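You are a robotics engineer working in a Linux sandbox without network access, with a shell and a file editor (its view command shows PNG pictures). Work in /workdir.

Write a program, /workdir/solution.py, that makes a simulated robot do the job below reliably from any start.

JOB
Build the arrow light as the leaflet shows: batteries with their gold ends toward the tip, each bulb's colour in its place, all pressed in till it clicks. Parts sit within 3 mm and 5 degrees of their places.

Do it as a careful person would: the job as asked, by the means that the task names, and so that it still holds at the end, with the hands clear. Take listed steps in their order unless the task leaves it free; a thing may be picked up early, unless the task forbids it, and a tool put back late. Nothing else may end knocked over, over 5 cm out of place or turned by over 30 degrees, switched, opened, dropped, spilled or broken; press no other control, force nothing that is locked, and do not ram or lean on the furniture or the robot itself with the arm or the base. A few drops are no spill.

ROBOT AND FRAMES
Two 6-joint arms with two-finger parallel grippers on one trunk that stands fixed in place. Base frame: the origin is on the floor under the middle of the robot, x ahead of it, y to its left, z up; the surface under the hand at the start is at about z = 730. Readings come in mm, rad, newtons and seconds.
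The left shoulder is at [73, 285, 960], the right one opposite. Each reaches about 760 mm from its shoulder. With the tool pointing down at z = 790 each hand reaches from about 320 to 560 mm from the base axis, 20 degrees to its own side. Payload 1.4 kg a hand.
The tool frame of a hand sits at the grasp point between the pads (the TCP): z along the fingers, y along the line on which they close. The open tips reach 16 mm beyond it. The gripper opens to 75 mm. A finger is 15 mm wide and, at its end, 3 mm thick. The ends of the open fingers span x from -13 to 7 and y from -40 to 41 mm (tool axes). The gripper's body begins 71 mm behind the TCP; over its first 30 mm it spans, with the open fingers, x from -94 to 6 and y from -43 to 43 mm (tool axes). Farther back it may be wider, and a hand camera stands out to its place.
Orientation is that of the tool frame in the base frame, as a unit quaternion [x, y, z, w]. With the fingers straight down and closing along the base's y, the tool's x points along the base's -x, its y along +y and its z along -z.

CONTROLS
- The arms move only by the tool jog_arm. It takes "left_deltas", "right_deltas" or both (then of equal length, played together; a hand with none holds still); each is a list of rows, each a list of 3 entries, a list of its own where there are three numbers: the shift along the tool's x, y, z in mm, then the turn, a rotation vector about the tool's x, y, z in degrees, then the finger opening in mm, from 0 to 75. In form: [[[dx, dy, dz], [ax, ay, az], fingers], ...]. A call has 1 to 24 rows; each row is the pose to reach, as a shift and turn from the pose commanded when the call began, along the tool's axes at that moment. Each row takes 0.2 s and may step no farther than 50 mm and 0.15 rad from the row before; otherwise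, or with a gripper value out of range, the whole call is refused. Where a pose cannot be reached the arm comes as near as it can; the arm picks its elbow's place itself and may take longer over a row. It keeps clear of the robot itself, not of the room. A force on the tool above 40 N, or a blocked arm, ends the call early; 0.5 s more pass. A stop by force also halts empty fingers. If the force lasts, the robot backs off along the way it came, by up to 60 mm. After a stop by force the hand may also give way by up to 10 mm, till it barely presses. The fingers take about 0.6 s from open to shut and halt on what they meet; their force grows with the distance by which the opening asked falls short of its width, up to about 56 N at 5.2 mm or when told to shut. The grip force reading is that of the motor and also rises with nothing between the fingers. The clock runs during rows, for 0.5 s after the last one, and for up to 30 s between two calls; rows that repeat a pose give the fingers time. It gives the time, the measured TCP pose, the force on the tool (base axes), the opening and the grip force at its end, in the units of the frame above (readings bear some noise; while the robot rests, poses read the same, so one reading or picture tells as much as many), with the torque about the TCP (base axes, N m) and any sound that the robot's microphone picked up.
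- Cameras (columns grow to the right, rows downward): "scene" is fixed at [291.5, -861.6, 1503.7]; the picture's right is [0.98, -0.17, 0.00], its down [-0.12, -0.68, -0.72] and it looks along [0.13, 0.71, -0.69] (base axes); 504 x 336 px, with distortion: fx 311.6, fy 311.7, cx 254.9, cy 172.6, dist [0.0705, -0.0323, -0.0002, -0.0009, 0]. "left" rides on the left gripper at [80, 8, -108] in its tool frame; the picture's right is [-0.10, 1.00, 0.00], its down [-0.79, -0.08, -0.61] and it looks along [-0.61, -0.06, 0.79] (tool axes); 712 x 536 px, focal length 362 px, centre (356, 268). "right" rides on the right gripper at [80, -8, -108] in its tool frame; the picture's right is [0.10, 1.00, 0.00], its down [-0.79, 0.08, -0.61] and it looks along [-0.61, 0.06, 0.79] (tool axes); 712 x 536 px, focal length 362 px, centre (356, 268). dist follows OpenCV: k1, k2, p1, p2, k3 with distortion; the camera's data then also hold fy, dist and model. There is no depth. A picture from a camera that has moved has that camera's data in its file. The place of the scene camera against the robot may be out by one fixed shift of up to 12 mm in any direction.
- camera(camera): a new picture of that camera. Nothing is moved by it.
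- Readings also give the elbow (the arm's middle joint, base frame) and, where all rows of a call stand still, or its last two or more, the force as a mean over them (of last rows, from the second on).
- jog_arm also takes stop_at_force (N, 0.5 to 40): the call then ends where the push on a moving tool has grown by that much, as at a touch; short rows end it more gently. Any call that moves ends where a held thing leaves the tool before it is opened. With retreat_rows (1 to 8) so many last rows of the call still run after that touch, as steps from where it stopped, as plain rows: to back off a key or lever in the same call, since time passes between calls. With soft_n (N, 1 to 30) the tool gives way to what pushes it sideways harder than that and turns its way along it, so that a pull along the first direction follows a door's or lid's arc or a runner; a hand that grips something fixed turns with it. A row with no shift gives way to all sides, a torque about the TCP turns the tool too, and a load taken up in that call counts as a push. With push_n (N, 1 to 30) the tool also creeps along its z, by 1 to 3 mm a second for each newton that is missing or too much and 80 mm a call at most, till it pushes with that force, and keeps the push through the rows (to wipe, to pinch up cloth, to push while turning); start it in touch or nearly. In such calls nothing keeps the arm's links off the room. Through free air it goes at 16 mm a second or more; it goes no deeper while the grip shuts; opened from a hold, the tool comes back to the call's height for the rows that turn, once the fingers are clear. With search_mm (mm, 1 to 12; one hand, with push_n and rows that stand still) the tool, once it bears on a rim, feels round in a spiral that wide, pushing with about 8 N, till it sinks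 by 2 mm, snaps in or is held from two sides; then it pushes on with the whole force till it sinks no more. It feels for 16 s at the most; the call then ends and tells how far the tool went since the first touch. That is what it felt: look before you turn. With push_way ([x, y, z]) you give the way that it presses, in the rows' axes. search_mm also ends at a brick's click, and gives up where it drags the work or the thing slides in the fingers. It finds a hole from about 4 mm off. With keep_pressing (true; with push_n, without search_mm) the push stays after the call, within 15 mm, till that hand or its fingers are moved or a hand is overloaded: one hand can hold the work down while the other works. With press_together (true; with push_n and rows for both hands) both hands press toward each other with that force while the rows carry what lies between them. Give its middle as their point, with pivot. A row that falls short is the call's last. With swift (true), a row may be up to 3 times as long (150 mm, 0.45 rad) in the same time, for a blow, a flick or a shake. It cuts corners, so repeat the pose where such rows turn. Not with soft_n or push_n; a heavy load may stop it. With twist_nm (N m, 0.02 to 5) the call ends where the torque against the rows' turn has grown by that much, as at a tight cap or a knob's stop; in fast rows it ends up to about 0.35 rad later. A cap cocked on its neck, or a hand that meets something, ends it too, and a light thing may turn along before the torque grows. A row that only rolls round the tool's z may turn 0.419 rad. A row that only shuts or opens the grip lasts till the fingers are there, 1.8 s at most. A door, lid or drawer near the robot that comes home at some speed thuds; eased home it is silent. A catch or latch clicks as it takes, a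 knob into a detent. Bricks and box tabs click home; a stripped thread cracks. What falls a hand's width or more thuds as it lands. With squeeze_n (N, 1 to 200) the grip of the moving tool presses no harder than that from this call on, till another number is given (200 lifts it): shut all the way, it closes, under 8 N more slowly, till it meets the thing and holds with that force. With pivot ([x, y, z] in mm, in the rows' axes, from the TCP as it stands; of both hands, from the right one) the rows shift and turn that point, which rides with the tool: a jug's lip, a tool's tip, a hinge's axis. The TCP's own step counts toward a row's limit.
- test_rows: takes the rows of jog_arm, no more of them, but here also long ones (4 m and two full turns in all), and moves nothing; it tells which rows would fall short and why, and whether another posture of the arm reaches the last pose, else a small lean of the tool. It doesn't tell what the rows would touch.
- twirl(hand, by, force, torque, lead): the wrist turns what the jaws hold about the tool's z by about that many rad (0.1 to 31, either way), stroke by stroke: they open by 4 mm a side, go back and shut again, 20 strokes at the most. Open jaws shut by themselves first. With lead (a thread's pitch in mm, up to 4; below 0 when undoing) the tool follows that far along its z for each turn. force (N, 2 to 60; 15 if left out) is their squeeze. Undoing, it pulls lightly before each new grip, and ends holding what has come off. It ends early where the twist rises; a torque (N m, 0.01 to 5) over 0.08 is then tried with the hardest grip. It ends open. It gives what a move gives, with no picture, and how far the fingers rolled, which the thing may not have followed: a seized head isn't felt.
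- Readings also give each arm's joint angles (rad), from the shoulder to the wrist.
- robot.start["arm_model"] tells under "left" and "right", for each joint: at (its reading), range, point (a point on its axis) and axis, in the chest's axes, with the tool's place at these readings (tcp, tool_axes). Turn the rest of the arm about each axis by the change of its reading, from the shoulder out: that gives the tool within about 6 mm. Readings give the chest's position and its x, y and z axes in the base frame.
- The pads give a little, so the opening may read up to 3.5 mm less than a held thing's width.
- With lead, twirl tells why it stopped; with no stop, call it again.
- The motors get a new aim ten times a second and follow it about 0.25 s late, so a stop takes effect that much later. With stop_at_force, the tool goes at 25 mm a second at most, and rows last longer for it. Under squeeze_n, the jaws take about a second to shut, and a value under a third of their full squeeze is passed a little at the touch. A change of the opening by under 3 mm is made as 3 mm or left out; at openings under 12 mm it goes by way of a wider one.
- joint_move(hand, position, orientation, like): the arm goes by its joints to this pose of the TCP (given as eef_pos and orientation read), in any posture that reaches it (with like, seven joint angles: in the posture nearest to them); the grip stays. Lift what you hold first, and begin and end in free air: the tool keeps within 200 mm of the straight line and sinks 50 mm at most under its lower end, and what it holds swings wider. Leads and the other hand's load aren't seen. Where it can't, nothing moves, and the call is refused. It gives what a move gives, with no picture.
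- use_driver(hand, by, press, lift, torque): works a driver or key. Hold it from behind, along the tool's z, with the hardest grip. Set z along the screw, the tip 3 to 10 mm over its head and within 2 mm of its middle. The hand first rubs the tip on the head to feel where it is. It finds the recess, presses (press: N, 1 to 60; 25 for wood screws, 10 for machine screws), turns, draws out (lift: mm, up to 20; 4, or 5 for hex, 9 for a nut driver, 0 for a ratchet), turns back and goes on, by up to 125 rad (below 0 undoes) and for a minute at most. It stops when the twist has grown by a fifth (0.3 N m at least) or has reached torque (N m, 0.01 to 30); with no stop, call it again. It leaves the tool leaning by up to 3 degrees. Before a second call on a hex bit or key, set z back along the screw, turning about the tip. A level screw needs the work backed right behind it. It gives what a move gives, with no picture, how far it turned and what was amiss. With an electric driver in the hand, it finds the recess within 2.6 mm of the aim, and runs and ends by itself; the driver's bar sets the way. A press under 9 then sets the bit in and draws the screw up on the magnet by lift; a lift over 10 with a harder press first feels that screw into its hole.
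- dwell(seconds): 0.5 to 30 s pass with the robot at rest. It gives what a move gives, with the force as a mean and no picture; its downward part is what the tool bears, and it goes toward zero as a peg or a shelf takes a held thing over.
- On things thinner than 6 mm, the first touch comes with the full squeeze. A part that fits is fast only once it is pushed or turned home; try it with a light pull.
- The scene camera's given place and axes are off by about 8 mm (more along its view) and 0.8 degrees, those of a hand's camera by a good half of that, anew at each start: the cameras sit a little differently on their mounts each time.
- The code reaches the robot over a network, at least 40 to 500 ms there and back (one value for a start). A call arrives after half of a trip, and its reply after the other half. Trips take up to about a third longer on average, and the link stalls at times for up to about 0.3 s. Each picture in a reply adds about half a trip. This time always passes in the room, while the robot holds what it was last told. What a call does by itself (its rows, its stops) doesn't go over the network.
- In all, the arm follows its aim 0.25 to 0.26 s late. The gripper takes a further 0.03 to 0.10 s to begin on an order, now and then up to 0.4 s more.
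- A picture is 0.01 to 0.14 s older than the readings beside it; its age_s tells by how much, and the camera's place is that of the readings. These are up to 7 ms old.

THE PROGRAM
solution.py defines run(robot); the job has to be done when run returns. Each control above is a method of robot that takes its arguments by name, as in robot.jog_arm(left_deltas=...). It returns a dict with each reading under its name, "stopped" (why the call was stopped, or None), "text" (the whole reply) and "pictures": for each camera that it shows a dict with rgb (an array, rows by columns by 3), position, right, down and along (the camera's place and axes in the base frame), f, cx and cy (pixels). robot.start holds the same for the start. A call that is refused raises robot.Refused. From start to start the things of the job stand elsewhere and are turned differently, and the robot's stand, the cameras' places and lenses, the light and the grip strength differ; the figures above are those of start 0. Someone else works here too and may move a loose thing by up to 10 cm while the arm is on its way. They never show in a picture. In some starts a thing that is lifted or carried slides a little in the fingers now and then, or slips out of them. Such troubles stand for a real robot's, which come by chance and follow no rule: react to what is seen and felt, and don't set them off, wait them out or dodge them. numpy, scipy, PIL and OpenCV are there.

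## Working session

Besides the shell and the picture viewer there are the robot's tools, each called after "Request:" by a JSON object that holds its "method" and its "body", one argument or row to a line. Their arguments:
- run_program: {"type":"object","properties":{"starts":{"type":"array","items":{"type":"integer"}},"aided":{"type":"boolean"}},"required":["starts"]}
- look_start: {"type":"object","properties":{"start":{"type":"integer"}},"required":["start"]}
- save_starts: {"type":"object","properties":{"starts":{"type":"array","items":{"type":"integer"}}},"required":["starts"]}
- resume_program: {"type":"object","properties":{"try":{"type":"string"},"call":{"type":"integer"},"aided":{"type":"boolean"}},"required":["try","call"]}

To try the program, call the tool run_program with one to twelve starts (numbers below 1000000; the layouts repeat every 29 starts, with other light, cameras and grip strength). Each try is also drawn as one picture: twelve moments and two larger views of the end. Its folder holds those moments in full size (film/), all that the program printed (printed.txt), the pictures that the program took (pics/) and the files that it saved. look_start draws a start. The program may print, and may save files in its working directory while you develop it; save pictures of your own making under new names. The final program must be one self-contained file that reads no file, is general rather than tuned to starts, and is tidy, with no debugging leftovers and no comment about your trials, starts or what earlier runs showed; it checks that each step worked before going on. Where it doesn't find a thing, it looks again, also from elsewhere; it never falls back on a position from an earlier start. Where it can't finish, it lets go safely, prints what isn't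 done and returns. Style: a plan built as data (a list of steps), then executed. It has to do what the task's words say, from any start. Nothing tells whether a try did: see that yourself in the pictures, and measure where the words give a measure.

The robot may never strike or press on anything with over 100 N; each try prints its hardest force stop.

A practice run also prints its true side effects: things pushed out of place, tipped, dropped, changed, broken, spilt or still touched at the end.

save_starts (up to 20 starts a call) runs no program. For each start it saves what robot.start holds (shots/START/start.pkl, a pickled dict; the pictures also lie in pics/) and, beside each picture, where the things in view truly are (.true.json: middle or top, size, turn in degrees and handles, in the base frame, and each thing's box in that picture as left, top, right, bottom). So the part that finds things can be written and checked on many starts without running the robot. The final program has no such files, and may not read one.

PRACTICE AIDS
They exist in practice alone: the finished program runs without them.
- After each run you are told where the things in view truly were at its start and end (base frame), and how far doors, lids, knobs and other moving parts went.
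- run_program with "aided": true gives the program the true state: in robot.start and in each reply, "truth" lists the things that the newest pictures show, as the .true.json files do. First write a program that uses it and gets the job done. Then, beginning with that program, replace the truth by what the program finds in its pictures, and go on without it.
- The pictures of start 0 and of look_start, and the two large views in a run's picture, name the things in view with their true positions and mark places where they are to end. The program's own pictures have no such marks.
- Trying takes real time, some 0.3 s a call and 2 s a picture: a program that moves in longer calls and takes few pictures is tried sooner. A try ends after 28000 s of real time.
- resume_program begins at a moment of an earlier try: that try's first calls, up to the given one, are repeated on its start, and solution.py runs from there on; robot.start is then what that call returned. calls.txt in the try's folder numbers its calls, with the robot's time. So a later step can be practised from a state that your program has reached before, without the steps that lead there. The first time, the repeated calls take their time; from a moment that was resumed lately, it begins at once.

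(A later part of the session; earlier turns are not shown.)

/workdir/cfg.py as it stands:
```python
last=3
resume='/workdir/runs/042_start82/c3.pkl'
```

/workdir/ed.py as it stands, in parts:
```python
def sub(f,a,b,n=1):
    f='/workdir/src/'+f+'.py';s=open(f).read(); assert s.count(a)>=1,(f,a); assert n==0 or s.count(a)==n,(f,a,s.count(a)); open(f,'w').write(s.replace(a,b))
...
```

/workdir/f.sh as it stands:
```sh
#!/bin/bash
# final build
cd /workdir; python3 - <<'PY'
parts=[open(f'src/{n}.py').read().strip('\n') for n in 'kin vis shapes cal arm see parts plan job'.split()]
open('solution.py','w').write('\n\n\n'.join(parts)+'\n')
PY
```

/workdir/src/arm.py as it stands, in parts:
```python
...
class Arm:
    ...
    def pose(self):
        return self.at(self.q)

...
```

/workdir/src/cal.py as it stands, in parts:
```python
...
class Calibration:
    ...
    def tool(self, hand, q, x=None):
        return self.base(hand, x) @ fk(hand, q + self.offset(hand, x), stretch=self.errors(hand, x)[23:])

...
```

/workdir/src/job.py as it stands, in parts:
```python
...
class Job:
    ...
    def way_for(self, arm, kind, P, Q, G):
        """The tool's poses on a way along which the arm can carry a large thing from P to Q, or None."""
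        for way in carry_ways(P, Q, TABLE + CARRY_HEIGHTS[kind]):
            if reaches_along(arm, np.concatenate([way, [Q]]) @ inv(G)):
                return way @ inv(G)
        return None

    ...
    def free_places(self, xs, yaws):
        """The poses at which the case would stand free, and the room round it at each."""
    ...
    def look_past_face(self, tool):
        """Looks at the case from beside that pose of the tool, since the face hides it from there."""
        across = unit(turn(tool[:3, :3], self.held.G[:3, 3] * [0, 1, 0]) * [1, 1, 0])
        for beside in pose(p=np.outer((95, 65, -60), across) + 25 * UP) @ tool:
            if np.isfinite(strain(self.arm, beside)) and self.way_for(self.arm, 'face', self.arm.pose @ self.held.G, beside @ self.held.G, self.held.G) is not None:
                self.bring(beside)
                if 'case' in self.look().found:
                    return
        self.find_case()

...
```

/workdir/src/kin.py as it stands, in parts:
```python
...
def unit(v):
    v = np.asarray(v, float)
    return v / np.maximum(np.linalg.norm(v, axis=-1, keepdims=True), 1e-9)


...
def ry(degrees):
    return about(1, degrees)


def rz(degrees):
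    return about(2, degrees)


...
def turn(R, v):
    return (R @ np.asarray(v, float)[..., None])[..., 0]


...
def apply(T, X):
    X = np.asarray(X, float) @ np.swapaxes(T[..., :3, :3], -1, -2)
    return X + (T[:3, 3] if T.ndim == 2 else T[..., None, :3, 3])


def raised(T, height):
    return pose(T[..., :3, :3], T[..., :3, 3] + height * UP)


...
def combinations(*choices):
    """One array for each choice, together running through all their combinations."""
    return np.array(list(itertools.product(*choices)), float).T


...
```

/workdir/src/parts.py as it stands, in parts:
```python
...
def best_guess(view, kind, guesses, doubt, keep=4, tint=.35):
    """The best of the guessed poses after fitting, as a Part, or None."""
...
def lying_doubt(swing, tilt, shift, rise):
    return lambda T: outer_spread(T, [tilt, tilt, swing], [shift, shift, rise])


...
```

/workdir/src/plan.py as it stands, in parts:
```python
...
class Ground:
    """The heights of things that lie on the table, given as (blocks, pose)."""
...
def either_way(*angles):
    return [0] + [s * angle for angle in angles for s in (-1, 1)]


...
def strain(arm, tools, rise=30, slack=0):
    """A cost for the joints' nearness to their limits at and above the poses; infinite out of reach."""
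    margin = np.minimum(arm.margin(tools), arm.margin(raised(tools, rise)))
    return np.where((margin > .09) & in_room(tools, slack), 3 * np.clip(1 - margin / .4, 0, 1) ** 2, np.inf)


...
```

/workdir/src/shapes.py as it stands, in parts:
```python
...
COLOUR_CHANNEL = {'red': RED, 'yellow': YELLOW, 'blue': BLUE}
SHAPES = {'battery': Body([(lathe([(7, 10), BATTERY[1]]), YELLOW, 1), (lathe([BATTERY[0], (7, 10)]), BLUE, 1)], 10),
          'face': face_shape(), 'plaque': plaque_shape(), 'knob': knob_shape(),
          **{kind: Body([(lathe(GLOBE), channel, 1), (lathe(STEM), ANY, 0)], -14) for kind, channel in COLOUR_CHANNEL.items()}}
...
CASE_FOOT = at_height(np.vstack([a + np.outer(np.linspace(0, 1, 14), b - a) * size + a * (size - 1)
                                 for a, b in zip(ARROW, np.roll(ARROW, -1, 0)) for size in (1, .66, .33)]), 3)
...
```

```bash
cd /workdir && sed -n 1,12p src/shapes.py && for spec in cal:49 job:50 job:384 job:445 job:623 parts:136 parts:156 plan:24 plan:86 plan:89 plan:94 plan:97 plan:103; do f=${spec%:*}; n=${spec#*:}; echo "--- $spec"; sed -n "$((n-1)),$((n+1))p" src/$f.py; done
```

```text
# ---------------------------------------------------------------- the kit (mm; x toward the arrow's tip)

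ARROW = np.array([[-142.5, -55], [27.5, -55], [27.5, -100], [142.5, 0], [27.5, 100], [27.5, 55], [-142.5, 55]])
SOCKETS = [(u, v) for u in (-114.5, -64.5, -14.5) for v in (33, -33)] + [(49.5, 52), (49.5, -52), (105.5, 0)]
CRADLES = [(-93.5, 0), (-35.5, 0)]
SHAFT = (52.5, 0)
PEGS = [(-99.5, 0), (-29.5, 0)]
HOLDERS = [(-110 + 55 * i, -80) for i in range(5)] + [(-82.5 + 55 * i, -28) for i in range(4)]
CASE_RIM, SOCKET_TOP, FACE_PLATE, FACE_RIM, BOARD_TOP, HOLDER_TOP = 34., 42., 4., 18., 9., 23.6


def oblong(at, half_x, half_y):
--- cal:49
        usual = [np.r_[0, .01, np.zeros(19), .005 * s, -.016, -1, -1.7] for s in SIDE.values()]
        spreads = np.r_[np.radians([.6, .6, .6, 3.2, 1.5, 2.5]), self.SLACK, np.radians([.35] * 3), 3.5, 3.5, 6, 2.5, 2, 2, .006, .008, 2.5, 2]
        self.x, self.P = np.r_[usual[0], usual[1], np.zeros(9)], np.diag(np.r_[spreads, spreads, np.ones(9)] ** 2)
--- job:50
    'left': [(400, 430, 400, -30), (520, 330, 330, 60), (560, 120, 400, -60), (450, 0, 380, 0)],
    'right': [(380, -480, 400, 30), (500, -300, 330, 90), (640, -250, 400, 0), (480, -280, 330, -90), (540, -60, 400, 60), (380, -100, 400, 0)]}
Held = namedtuple('Held', 'part hold G')
--- job:384
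            return []
        home, others = raised(self.face_board, 21), Ground([(SHAPES[part.kind].blocks, part.T) for part in self.loose if part.kind != 'face'])
        astray = np.linalg.norm(apply(face.T - home, CASE_FOOT), axis=1).max()
--- job:445
        C, options = self.case, self.case_grasps(HOLDS['case'], 90)
        stops = sorted(self.free_places(range(300, 501, 25), range(0, 360, 20))[0], key=lambda Q: np.linalg.norm(apply(Q - goal, CASE_FOOT)))
        for Q, (arm, grasp) in itertools.product([goal] + stops[:150], options):
--- job:623
        for beside in pose(p=np.outer((95, 65, -60), across) + 25 * UP) @ tool:
            if np.isfinite(strain(self.arm, beside)) and self.way_for(self.arm, 'face', self.arm.pose @ self.held.G, beside @ self.held.G, self.held.G) is not None:
                self.bring(beside)
--- parts:136
        at = [Y for Y in levels if ground.heights(Y)[2] > Y[2] - 14][-1]
        found = [best_guess(view, kind, [pose(rz(a) @ ry(t), at) for a in range(0, 360, 12) for t in (75, 94)], lying_doubt(15, 6, 6, 2), 6)]
        for top in (HOLDER_TOP, SOCKET_TOP):
--- parts:156
            anchors = [view.on_level(view.sees(middle), TABLE + z) for z in (8, 17, 28)] + [X]
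            guesses = [nudge(pose(rz(a) @ ry(t), at), [0, 0, 0, 0, 0, 7.5]) for at in anchors for a in range(0, 360, 12) for t in (75, 90, 105)]
            yield best_guess(view, 'battery', guesses, lying_doubt(12, 6, 8, 4), 8)
--- plan:24
PALM = np.vstack([box_faces((-97, -52, -96), (10, 52, -68), 15), box_faces((-20, -68, -96), (10, 68, -62), 15), HAND[HAND[:, 2] < -60],
                  combinations([78], (-8, 8), [-98]).T, combinations((91, 104), (-24, -8, 8, 24), [-112]).T, combinations([-97, 10], (-52, 0, 52), [-130]).T])

--- plan:86
    'face': [Hold((u, v, 13), (0, 1, 0), 3, 16, pads(10), cost=abs(u + 10) / 15) for u in (-10, 5, -30, -55) for v in (53.5, -53.5)],
    'battery': [Hold((0, 0, 0), None, 14, opening, pads(9.5, 11, 12.5), either_way(10), either_way(8), cost) for opening, cost in ((27, 0), (21, 4))],
    'plaque': [Hold((u, 0, 0), (0, 1, 0), 28, 42, pads(10, 12, 14), either_way(8), either_way(8), abs(u) / 12) for u in either_way(18, 36)],
--- plan:89
    'knob': [Hold((0, 0, 0), None, 21, 34, pads(9, 11, 7) + pads(11, x=1.5))],
    **{kind: [Hold((0, 0, 0), None, 25.7, opening, pads(6, 8, 10), either_way(15, 30), either_way(10, 20), cost) for opening, cost in ((38, 0), (32, 4))]
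       for kind in COLOUR_CHANNEL}}
--- plan:94
      for opening, cost in ((27, 2), (21, 6)) for u in either_way(15)),
    *(Hold((0, 0, u), None, 14, 19, pads(13.5) + pads(13.5, x=3), either_way(12), either_way(12), 8 + abs(u) / 5) for u in either_way(4, 8, 12, 16, 20)),
    Hold((0, 0, 0), UP, 50, 64, pads(8, 10, 12) + pads(12, x=3), cost=4)]
--- plan:97
SPARE_BULB_HOLDS = [
    *(Hold((0, 0, 0), None, 25.7, opening, pads(9, 11.5), range(-90, 90, 15), either_way(10, 20, 28, 35, 40, 45), cost) for opening, cost in ((38, 2), (33, 6))),
    Hold((0, 0, -9), UP, 47, 62, pads(8, 10, 12), cost=6),
--- plan:103
    'battery': SPARE_BATTERY_HOLDS,
    'plaque': [Hold((u, 0, 0), (0, 1, 0), 28, 38, pads(12, 14, x=3), either_way(8, 16), either_way(8), 3 + abs(u) / 12) for u in either_way(20, 40)],
    'knob': [Hold((0, 0, 0), None, 21, 30, pads(11, 13, x=1.5), either_way(12), either_way(10, 20), 4)],
```

```bash
cd /workdir && sed -n 290,570p src/job.py
```

```text
        if (lack := clear[2, 3] - arm.pose[2, 3]) > 5:
            arm.move(raised(clear, lack), 7)

    def way_for(self, arm, kind, P, Q, G):
        """The tool's poses on a way along which the arm can carry a large thing from P to Q, or None."""
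        for way in carry_ways(P, Q, TABLE + CARRY_HEIGHTS[kind]):
            if reaches_along(arm, np.concatenate([way, [Q]]) @ inv(G)):
                return way @ inv(G)
        return None

    def bring(self, tool):
        """Takes what the hand holds to that pose of the tool; a large thing stays level where it can."""
        arm, (part, _, G) = self.arm, self.held
        level = part.kind in WEIGHTS and np.linalg.norm((arm.pose @ G - tool @ G)[:2, 3]) > 15
        if level and (way := self.way_for(arm, part.kind, arm.pose @ G, tool @ G, G)) is not None:
            arm.move(way[0], 8)
            if trouble := arm.follow(list(arm.joints(way))):
                raise Failed(trouble)
            arm.move(tool, 8)
            arm.sync(arm.aim)
        elif np.linalg.norm(gap(arm.pose, tool) * [50, 50, 50, 1, 1, .5]) < 25 and arm.sure:
            arm.move(tool, 8)
        else:
            arm.travel(tool)
        self.check_grip()

    def put_down(self, tool):
        """Lowers what the hand holds onto the table, and lets go."""
        self.arm.reach(raised(tool, 10), 7)
        self.arm.move(tool, 3)
        self.let_go()

    def recover(self):
        """After a failure: lets go safely of what is held, and takes the hand up."""
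        arm = self.arm
        try:
            if not arm.sure:
                arm.ease()
            if self.held and self.gripping():
                arm.move(raised(arm.pose, 25), 6)
                self.set_aside()
            elif self.held:
                self.drop_it()
            elif arm.pose[2, 3] < CLEAR:
                arm.move(raised(arm.pose, 35), 7)
        except Failed:
            if self.held:
                self.drop_it()

    def drop_it(self):
        """Opens the hand, low over the table if something is in it, and notes where the part should be."""
        arm, (part, _, G) = self.arm, self.held
        place = arm.pose @ G
        try:
            if arm.width > 1.2 and place[2, 3] > TABLE + 35:
                arm.push(3)
                arm.ease()
            self.let_go()
        except Failed:
            self.held = None
        if part.kind != 'case' and part not in self.loose:
            part.T, part.score = raised(place, TABLE + 15 - place[2, 3]), 1000
            self.loose.append(part)

    # ------------------------------------------------------------ the case

    def awkwardness(self, C):
        """How hard the arms would find the work with the case at each of the poses C."""
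        total = np.zeros(len(C))
        for hands, tools, cost in self.working_poses:
            least = np.full(len(C), 40.)
            for extra, hand in zip((0, 4), hands):
                still = (total < 80) & (least > extra)
                least[still] = np.minimum(least[still], (strain(self.arms[hand], C[still, None] @ tools, 40) + cost).min(1) + extra)
            total += least
        return total

    def loose_face(self):
        return best_of(part for part in self.loose if part.kind == 'face')

    def face_grasp(self, face, C, goal=None):
        """The best grasp with which the left hand can put the face on the case at C, or else at goal; or None."""
        arm, ground, options = self.arms['left'], Ground(arrow(C, [])), []
        goal = C @ PLAN[3].seat if goal is None else goal
        for hold, tools, costs in FACE_GRASPS:
            reached = feasible(arm, ground, face.T @ tools, costs + strain(arm, goal @ tools, 45), hold.opening, 50, 0)
            options += itertools.islice((Grasp(hold, tool, cost) for cost, tool in reached
                                         if self.way_for(arm, 'face', face.T, goal, inv(tool) @ face.T) is not None), 3)
        return min(options, key=lambda grasp: grasp.cost, default=None)

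    def face_rests(self, face):
        """The free places on its board at which the face would lie more as it did at first, the most alike first."""
        if self.face_board is None:
            return []
        home, others = raised(self.face_board, 21), Ground([(SHAPES[part.kind].blocks, part.T) for part in self.loose if part.kind != 'face'])
        astray = np.linalg.norm(apply(face.T - home, CASE_FOOT), axis=1).max()
        return [Q for Q in home @ pose(rz(either_way(*range(20, 161, 20))))
                if np.linalg.norm(apply(Q - home, CASE_FOOT), axis=1).max() < astray - 25 and others.room(apply(Q, CASE_FOOT)) >= 3]

    def takes_face(self, face, C, doubt):
        """Whether the face can be put on the case at C, even if both are out by doubt mm and half as many degrees."""
        offs = [pose(rz(x * y * doubt / 2), (x * doubt, y * doubt, 0)) for x, y in itertools.product((-1, 1), repeat=2)]
        return all(self.face_grasp(Part('face', face.T @ off), C @ inv(off)) for off in offs)

    def free_places(self, xs, yaws):
        """The poses at which the case would stand free, and the room round it at each."""
        x, y, yaw = combinations(xs, range(-100, 161, 20), yaws)
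        ground, places = self.ground(case=False), pose(rz(yaw), np.c_[x, y, np.full(len(x), TABLE)])
        feet = apply(places, CASE_FOOT)
        room = np.array([ground.room(X) for X in feet])
        free = (feet[..., 0].min(1) > STAND_FRONT) & (feet[..., 0].max(1) < LEAFLET) & (room >= 9)
        return places[free], room[free]

    def badly_placed(self, step):
        """Whether the open case has been moved, or stands where the face, if it is due, cannot be brought to it."""
        if step.kind == 'face' and self.loose_face() and not self.choose_grasp(step, self.loose_face(), False)[0]:
            return True
        return not self.sight.closed and np.abs(apply(self.case - self.site, CASE_FOOT)).max() > 30

    def place_case(self):
        """Stands the case where both arms can do all the work on it."""
        for moves in range(7):
            self.find_case()
            face = self.loose_face() or self.find('face')
            places, room = self.free_places(range(280, 421, 15), range(0, 360, 12))
            rating = self.awkwardness(places) + 30 / room + 2 * (1 - places[:, :3, 0] @ self.case[:3, 0])
            best = next((i for doubt in (5, 0) for i in np.argsort(rating)[:100] if self.takes_face(face, places[i], doubt)), None)
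            handy = best is None or self.awkwardness(self.case[None])[0] < rating[best] + 5
            if handy and self.takes_face(face, self.case, 0 if moves else 2):
                self.site = self.case
                return
            if best is None:
                raise Failed('no room for the case')
            self.move_case(places[best])
        raise Failed('the case does not stay in place')

    def case_grasps(self, holds, rise):
        """The (arm, grasp) with which the case can be held in these ways, the best first."""
        ground = self.ground()
        options = [(arm, Grasp(hold, tool, cost)) for arm in self.arms.values() for hold, tools, costs in grasps(holds, self.case)
                   for cost, tool in itertools.islice(feasible(arm, ground, tools, costs, hold.opening, rise), 60)]
        return sorted(options, key=lambda option: option[1].cost)

    def grip_case(self, arm, grasp):
        """Grips the case, if it still stands where it did; tells whether it does."""
        C = self.case
        self.use(arm.hand).opening = grasp.hold.opening
        arm.travel(raised(grasp.tool, 55))
        if 'case' in self.look().found and np.linalg.norm((self.case - C)[:3, 3]) < 15:
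            self.close_on(Part('case', self.case), grasp._replace(tool=self.case @ inv(C) @ grasp.tool))
        return self.held is not None

    def move_case(self, goal):
        """Carries the case to goal, or as far toward it as one grasp allows."""
        C, options = self.case, self.case_grasps(HOLDS['case'], 90)
        stops = sorted(self.free_places(range(300, 501, 25), range(0, 360, 20))[0], key=lambda Q: np.linalg.norm(apply(Q - goal, CASE_FOOT)))
        for Q, (arm, grasp) in itertools.product([goal] + stops[:150], options):
            G = inv(grasp.tool) @ C
            if strain(arm, Q @ inv(G), 90) < 2 and self.way_for(arm, 'case', C, Q, G) is not None:
                if self.grip_case(arm, grasp):
                    self.lift()
                    self.bring(raised(Q @ inv(self.held.G), 30))
                    self.put_down(raised(Q @ inv(self.held.G), -3))
                    self.cal.place('case', Q, 5, 8)
                return
        self.drag_case()

    def drag_case(self):
        """Draws the case nearer by a socket, which the hands reach from farther away than they can lift it."""
        ground, options = self.ground(case=False), self.case_grasps(SPARE_HOLDS['case'], 55)
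        for length, swing, (arm, grasp) in itertools.product((100, 70, 40), either_way(25, 50), options[:40]):
            way = pose(p=np.outer(np.linspace(0, -length, 6)[1:], rz(swing)[:, 0]))
            feet = np.vstack(apply(way @ self.case, CASE_FOOT))
            if feet[:, 0].min() > STAND_FRONT and ground.room(feet) >= 3 and np.isfinite(strain(arm, way @ grasp.tool)).all():
                if self.grip_case(arm, grasp):
                    self.cal.place('case', way[-1] @ self.case, 10, 15)
                    try:
                        arm.move(way[-1] @ arm.pose, 5)
                    finally:
                        arm.ease()
                        self.let_go()
                return
        raise Failed('no way to move the case')

    # ------------------------------------------------------------ the small parts

    def placing(self, arm, ground, step, G, tilt=0):
        """The best (cost, pose) of the tool for putting in the step's part when it is held as G, or None.

        With a tilt, the part is taken to be turned that far about its tip."""
        fitting = FITTINGS[step.kind]
        G = pinned(ry(tilt) @ G[:3, :3], -fitting.tip * UP, apply(G, -fitting.tip * UP))
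        tools, cost = placings(step.kind, raised(self.case @ step.seat, fitting.rest), G)
        if step.kind == 'face':
            return cost[0], tools[0]
        if self.held:
            mouth = step.seat[None, :3, 3] + (fitting.entry + 2 - fitting.tip) * UP
            unseen = [self.cover.hidden(mouth, eye)[0] for eye in (inv(self.case) @ tools @ MOUNT[arm.hand])[:, :3, 3]]
            cost = cost + .5 * np.abs(arm.joints(tools) - arm.q).max(1) + 3 * np.array(unseen)
        return cheapest(feasible(arm, ground, tools, cost, HOLDS[step.kind][0].width + 7, fitting.hover, 0), 12 if self.held else 4)

    def direct_grasp(self, arm, ground, step, part, among=12):
        """The best grasp with which the part can go straight into its place, even if it turns a little in the fingers, or None."""
        options = []
        for hold, tools, costs in grasps(HOLDS[step.kind], part.T):
            costs = costs + misfit(step.kind, inv(tools) @ part.T) + shunned(tools, part.snags)
            fit = np.isfinite(costs)
            for cost, tool in itertools.islice(feasible(arm, ground, tools[fit], costs[fit], hold.opening, 45, 1.5, hold.width), among):
                G = pinched(step.kind, hold, inv(tool) @ part.T)
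                if (one := self.placing(arm, ground, step, G, 3)) and (other := self.placing(arm, ground, step, G, -3)):
                    options.append(Grasp(hold, tool, cost + (one[0] + other[0]) / 2))
        return min(options, key=lambda grasp: grasp.cost, default=None)

    def any_grasp(self, arm, part, others=True):
        """The best grasp with which the part can be moved, or None; without others, as if no other part were loose."""
        things = self.furniture() + [(SHAPES[other.kind].blocks, other.T) for other in self.loose if others and other is not part]
        things += [(STEM_BLOCKS, part.T)] * int(part.kind in GLOBES and part.T[2, 2] < .8)
        for least, slack, give in ((1.5, 0, 0), (0, 0, 0), (0, 14, 0), (0, 14, 3)):
            ground, options = Ground([(blocks, raised(T, -give)) for blocks, T in things]), []
            for hold, tools, costs in grasps(HOLDS[part.kind] + SPARE_HOLDS[part.kind], part.T):
                costs = costs + toppling(part.kind, inv(tools) @ part.T) + shunned(tools, part.snags)
                options += [Grasp(hold, tool, cost) for cost, tool in
                            itertools.islice(feasible(arm, ground, tools, costs, hold.opening, 35, least, hold.width, slack), 60)]
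            if options:
                return min(options, key=lambda grasp: grasp.cost)
        return None

    def choose_grasp(self, step, part, wary):
        """The grasp for the part, and whether it takes the part straight to the step's place, if there is a step.

        Being wary, it takes no bulb there whose slope is in doubt."""
        if part.kind == 'face':
            grasp, back = self.face_grasp(part, self.case), (self.face_grasp(part, self.case, Q) for Q in self.face_rests(part))
            return (grasp, True) if grasp else (next(filter(None, back), None), False)
        doubtful = len(part.snags) > 1 or (wary and part.kind in COLOUR_CHANNEL and not part.flat)
        grasp = self.direct_grasp(self.arm, self.ground(without=part), step, part) if step and not doubtful else None
        return (grasp, True) if grasp else (self.any_grasp(self.arm, part), False)

    def neighbour_in_the_way(self, part):
        """A loose part that keeps the hand from this one and can itself be taken, seen from close by."""
        if grasp := part.kind != 'face' and self.any_grasp(self.arm, part, others=False):
            hand = apply(raised(grasp.tool, max(0, TABLE + 1.01 - lowest(grasp.tool, grasp.hold.opening))), hand_points(grasp.hold.opening))
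            for other in sorted(self.loose, key=lambda p: np.linalg.norm(p.place - part.place))[1:6]:
                in_the_way = other.kind != 'face' and Ground([(SHAPES[other.kind].blocks, other.T)]).room(hand) < 3
                if in_the_way and self.any_grasp(self.arm, other) and (other := self.inspect(other)):
                    return other
        part.snags.append(self.arm.pose)
        raise Failed(f'no way to take the {part.kind}')

    def pick_up(self, step, part, wary):
        """Picks the part up, or first what is in its way; tells whether the hand holds it so that it can go in."""
        arm = self.arm
        for _ in range(4):
            grasp, direct = self.choose_grasp(step, part, wary)
            if grasp is None:
                step, part = None, self.neighbour_in_the_way(part)
                continue
            part.snags.append(grasp.tool)
            arm.opening = grasp.hold.opening
            arm.travel(backed(grasp.tool, 45))
            view, before = self.look(), part.T
            seen = refit(view, part) or best_of(find_parts(view.without(self.fitted()), [part.kind], Ground(self.furniture()),
                                                           lambda X: np.linalg.norm(X - part.place) < 60))
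            if seen is None:
                raise Failed(f'the {part.kind} is not where it was')
            part.T, part.flat = seen.T, seen.flat
            tool = followed(grasp, before, part)
            if np.linalg.norm(gap(grasp.tool, tool) * [50, 50, 50, 1, 1, 1]) < 16 and arm.margin(tool) > .03:
                self.close_on(part, grasp._replace(tool=tool))
                self.lift()
                self.feel(self.look(), first=True)
                return direct
            part.snags.pop()
        raise Failed(f'no way to take the {part.kind}')

    def set_aside(self, step=None):
        """Lays the part down in the open, if possible so that the next grasp takes it to the step's place."""
        arm, (part, hold, G) = self.arm, self.held
        if part.kind in WEIGHTS:
            rests = self.face_rests(part) if part.kind == 'face' else []
            part.T = next((Q for Q in rests if self.way_for(arm, 'face', arm.pose @ G, Q, G) is not None), part.T)
```

```bash
cd /workdir && cat ed.py && cp -r src src_old13 && python3 - <<'PY'
exec(open('ed.py').read())
sub('shapes',"PEGS = [(-99.5, 0), (-29.5, 0)]\n","")
sub('cal',"np.radians([.35] * 3), 3.5, 3.5, 6, 2.5,","np.radians([.35] * 3),\n                        3.5, 3.5, 6, 2.5,")
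sub('job',"(480, -280, 330, -90), (540, -60, 400, 60),","(480, -280, 330, -90),\n              (540, -60, 400, 60),")
sub('job',"        home, others = raised(self.face_board, 21), Ground([(SHAPES[part.kind].blocks, part.T) for part in self.loose if part.kind != 'face'])\n",
 "        home = raised(self.face_board, 21)\n        others = Ground([(SHAPES[part.kind].blocks, part.T) for part in self.loose if part.kind != 'face'])\n")
sub('job',"        stops = sorted(self.free_places(range(300, 501, 25), range(0, 360, 20))[0], key=lambda Q: np.linalg.norm(apply(Q - goal, CASE_FOOT)))\n",
 "        places, _ = self.free_places(range(300, 501, 25), range(0, 360, 20))\n        stops = sorted(places, key=lambda Q: np.linalg.norm(apply(Q - goal, CASE_FOOT)))\n")
sub('job',"""        across = unit(turn(tool[:3, :3], self.held.G[:3, 3] * [0, 1, 0]) * [1, 1, 0])
""","""        arm, G = self.arm, self.held.G
        across = unit(turn(tool[:3, :3], G[:3, 3] * [0, 1, 0]) * [1, 1, 0])
""")
sub('job',"if np.isfinite(strain(self.arm, beside)) and self.way_for(self.arm, 'face', self.arm.pose @ self.held.G, beside @ self.held.G, self.held.G) is not None:",
 "if np.isfinite(strain(arm, beside)) and self.way_for(arm, 'face', arm.pose @ G, beside @ G, G) is not None:")
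sub('parts',"        found = [best_guess(view, kind, [pose(rz(a) @ ry(t), at) for a in range(0, 360, 12) for t in (75, 94)], lying_doubt(15, 6, 6, 2), 6)]\n",
 "        lying = [pose(rz(a) @ ry(t), at) for a in range(0, 360, 12) for t in (75, 94)]\n        found = [best_guess(view, kind, lying, lying_doubt(15, 6, 6, 2), 6)]\n")
sub('parts',"[0, 0, 0, 0, 0, 7.5]) for at in anchors","[0, 0, 0, 0, 0, 7.5])\n                       for at in anchors")
sub('plan',"combinations((91, 104), (-24, -8, 8, 24), [-112]).T, combinations([-97","combinations((91, 104), (-24, -8, 8, 24), [-112]).T,\n                  combinations([-97")
sub('plan',"either_way(10), either_way(8), cost) for opening, cost in ((27, 0), (21, 4))]","either_way(10), either_way(8), cost)\n                for opening, cost in ((27, 0), (21, 4))]")
sub('plan',"either_way(10, 20), cost) for opening, cost in ((38, 0), (32, 4))]\n       for kind in COLOUR_CHANNEL}}","either_way(10, 20), cost)\n              for opening, cost in ((38, 0), (32, 4))] for kind in COLOUR_CHANNEL}}")
sub('plan',"8 + abs(u) / 5) for u in either_way(4, 8, 12, 16, 20)),","8 + abs(u) / 5)\n      for u in either_way(4, 8, 12, 16, 20)),")
sub('plan',"either_way(10, 20, 28, 35, 40, 45), cost) for opening","either_way(10, 20, 28, 35, 40, 45), cost)\n      for opening")
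sub('plan',"3 + abs(u) / 12) for u in either_way(20, 40)],","3 + abs(u) / 12)\n               for u in either_way(20, 40)],")
PY
sed -n 128,145p src/parts.py; awk 'length>140 {print FILENAME": "FNR": "length}' src/*.py | grep -v dev.py; echo "last=99" > cfg.py; ./f.sh && python3 unused.py; ./b.sh; cat src/dev.py | head -60
```

```text
def sub(f,a,b,n=1):
    f='/workdir/src/'+f+'.py';s=open(f).read(); assert s.count(a)>=1,(f,a); assert n==0 or s.count(a)==n,(f,a,s.count(a)); open(f,'w').write(s.replace(a,b))
def cut(f,a,b,new):
    f='/workdir/src/'+f+'.py';s=open(f).read(); assert s.count(a)==1,(f,a,s.count(a)); i=s.index(a); j=s.index(b,i+1); open(f,'w').write(s[:i]+new+s[j:])

def find_bulbs(view, kind, wanted, ground):
    ball = Body([(lathe([(13.3 * np.sin(a), 13.3 * np.cos(a)) for a in np.linspace(.1, 3.04, 12)], 24), COLOUR_CHANNEL[kind], 1)])
    patches = cv2.drawContours(np.zeros(view.mask.shape, np.uint8), hulls_of(view.colour(kind)), -1, 1, -1)
    for X in filter(wanted, spots(view, patches, 13, TABLE + 22)):
        X = fit([(view, view.camera)], ball, pose(p=X), spread(.1, [12, 12, 9]), (12, 12, 8, 6, 4, 4))[0][:3, 3]
        levels = [view.on_level(view.sees(X), level + 13) for level in LEVELS]
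        at = [Y for Y in levels if ground.heights(Y)[2] > Y[2] - 14][-1]
        lying = [pose(rz(a) @ ry(t), at) for a in range(0, 360, 12) for t in (75, 94)]
        found = [best_guess(view, kind, lying, lying_doubt(15, 6, 6, 2), 6)]
        for top in (HOLDER_TOP, SOCKET_TOP):
            at = view.on_level(view.sees(X), TABLE + top + 18)
            if ground.heights(at)[0] > TABLE + top - 2 and (standing := best_guess(view, kind, [pose(p=at)], lying_doubt(1, 1, 5, 1.5))):
                standing.flat = True
                standing.score *= 1.25
                found.append(standing)
        yield best_of(found)

unused attr __doc__ 1474
unused attr __doc__ 1663
unused attr __doc__ 1688
2516 lines; longest 140 over 140: 0
import pickle, io, os, time, traceback
np.set_printoptions(precision=1, suppress=True, linewidth=200)
cv2.setNumThreads(1)
G_ = globals()
class Log:
    """Development wrapper that records every call."""
    def __init__(s, robot):
        s.r = robot; s.start = robot.start; s.Refused = robot.Refused; s.log = []; s.n = 0; s.truth = robot.start.get('truth'); s.clock = 0; s.views = []; s.fails = 0; s.f = open('trace.txt', 'w')
    def say(s, *a):
        print(f'{s.n:4d} {s.clock:5.0f}', *a, file=s.f, flush=True)
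    def __getattr__(s, n):
        if n.startswith('__'): raise AttributeError(n)
        def f(**k):
            s.n += 1
            try: r = getattr(s.r, n)(**k)
            except s.Refused as e:
                s.say('   # REFUSED', n, str(e)[:150]); raise
            s.log.append((s.n, n, k, {a: b for a, b in r.items() if a != 'pictures'})); s.last = r; s.clock = r.get('clock', s.clock)
            if n == 'camera': s.truth = r.get('truth')
            for line in r['text'].split('\n'):
                if (':' not in line[:45] and 'allow a turn' not in line and line != 'taken') or any(w in line for w in ('sound', 'click', 'heard', 'thud')): s.say('   #', line[:200])
            if r.get('stopped'): s.say('   # STOP', r['stopped'][:200])
            return r
        return f
    def save(s):
        pickle.dump((s.log, s.views), open('log.pkl', 'wb'))
def named():
    d = {k: v for k, v in G_.items() if isinstance(v, type) and v.__module__ == Job.__module__}
    d.update(UP=UP, CLOSED=CLOSED); d.update({f'P{i}': s for i, s in enumerate(PLAN)}); d.update({f'H{k}{i}': h for k in HOLDS for i, h in enumerate(HOLDS[k] + SPARE_HOLDS.get(k, []))})
    d.update({'L' + k: v[0] for k, v in LARGE.items()})
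    return d
def dump(job, robot, path):
    ids = {id(v): k for k, v in named().items()}; ids[id(robot)] = 'robot'
    class P(pickle.Pickler):
        def persistent_id(s, o): return ids.get(id(o))
    for a in job.arms.values(): a.reply = None
    P(open(path, 'wb')).dump((robot.n, job))
def restore(path, robot):
    d = named(); d['robot'] = robot
    class U(pickle.Unpickler):
        def persistent_load(s, k): return d[k]
    n, job = U(open(path, 'rb')).load()
    if robot is not None: robot.n = n
    job.working_poses = working_poses()
    return job
def f3(C): return f'({C[0,3]:.1f},{C[1,3]:.1f},{heading(C[:2,0]):.1f})'
def fp(p): return f'{p.kind} {p.place} ax{p.T[:3, 2 if p.kind in ROUND else 0].round(2).tolist()} flat={p.flat} s{p.score:.0f}'
def ft(T): return f'{T[:3,3]} lean{np.degrees(np.arcsin(-T[2,0])):.0f} roll{np.degrees(np.arcsin(T[2,1])):.0f} yaw{heading(-T[:2,0]):.0f}'
def fg(h): return f'{h.G[:3,3]} z{h.G[:3,2].round(2).tolist()} x{h.G[:3,0].round(2).tolist()}'
KEY = {'battery': 'battery', 'plaque': 'plaque', 'knob': 'knob', 'face': 'teal', 'case': 'light case', 'red': 'red push', 'yellow': 'yellow push', 'blue': 'blue push'}
def terr(R, kind, T):
    X = apply(T, [0, 0, {'face': 9, 'case': 24}.get(kind, -9 * (kind in GLOBES))])
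    c = [t for t in R.truth or [] if KEY[kind] in t['name']]
    if not c: return ''
    t = min(c, key=lambda t: np.linalg.norm(X - t['centre']))
    return f'err{X - t["centre"]}' + (f' dyaw{(heading(T[:2,0]) - t["yaw"] + 180) % 360 - 180:.1f}' if kind not in ROUND and 'yaw' in t else '')
def instrument(R):
    def wrap(cls, name, after=None, before=None):
        old = getattr(cls, name)
        def new(s, *a, **k):
```

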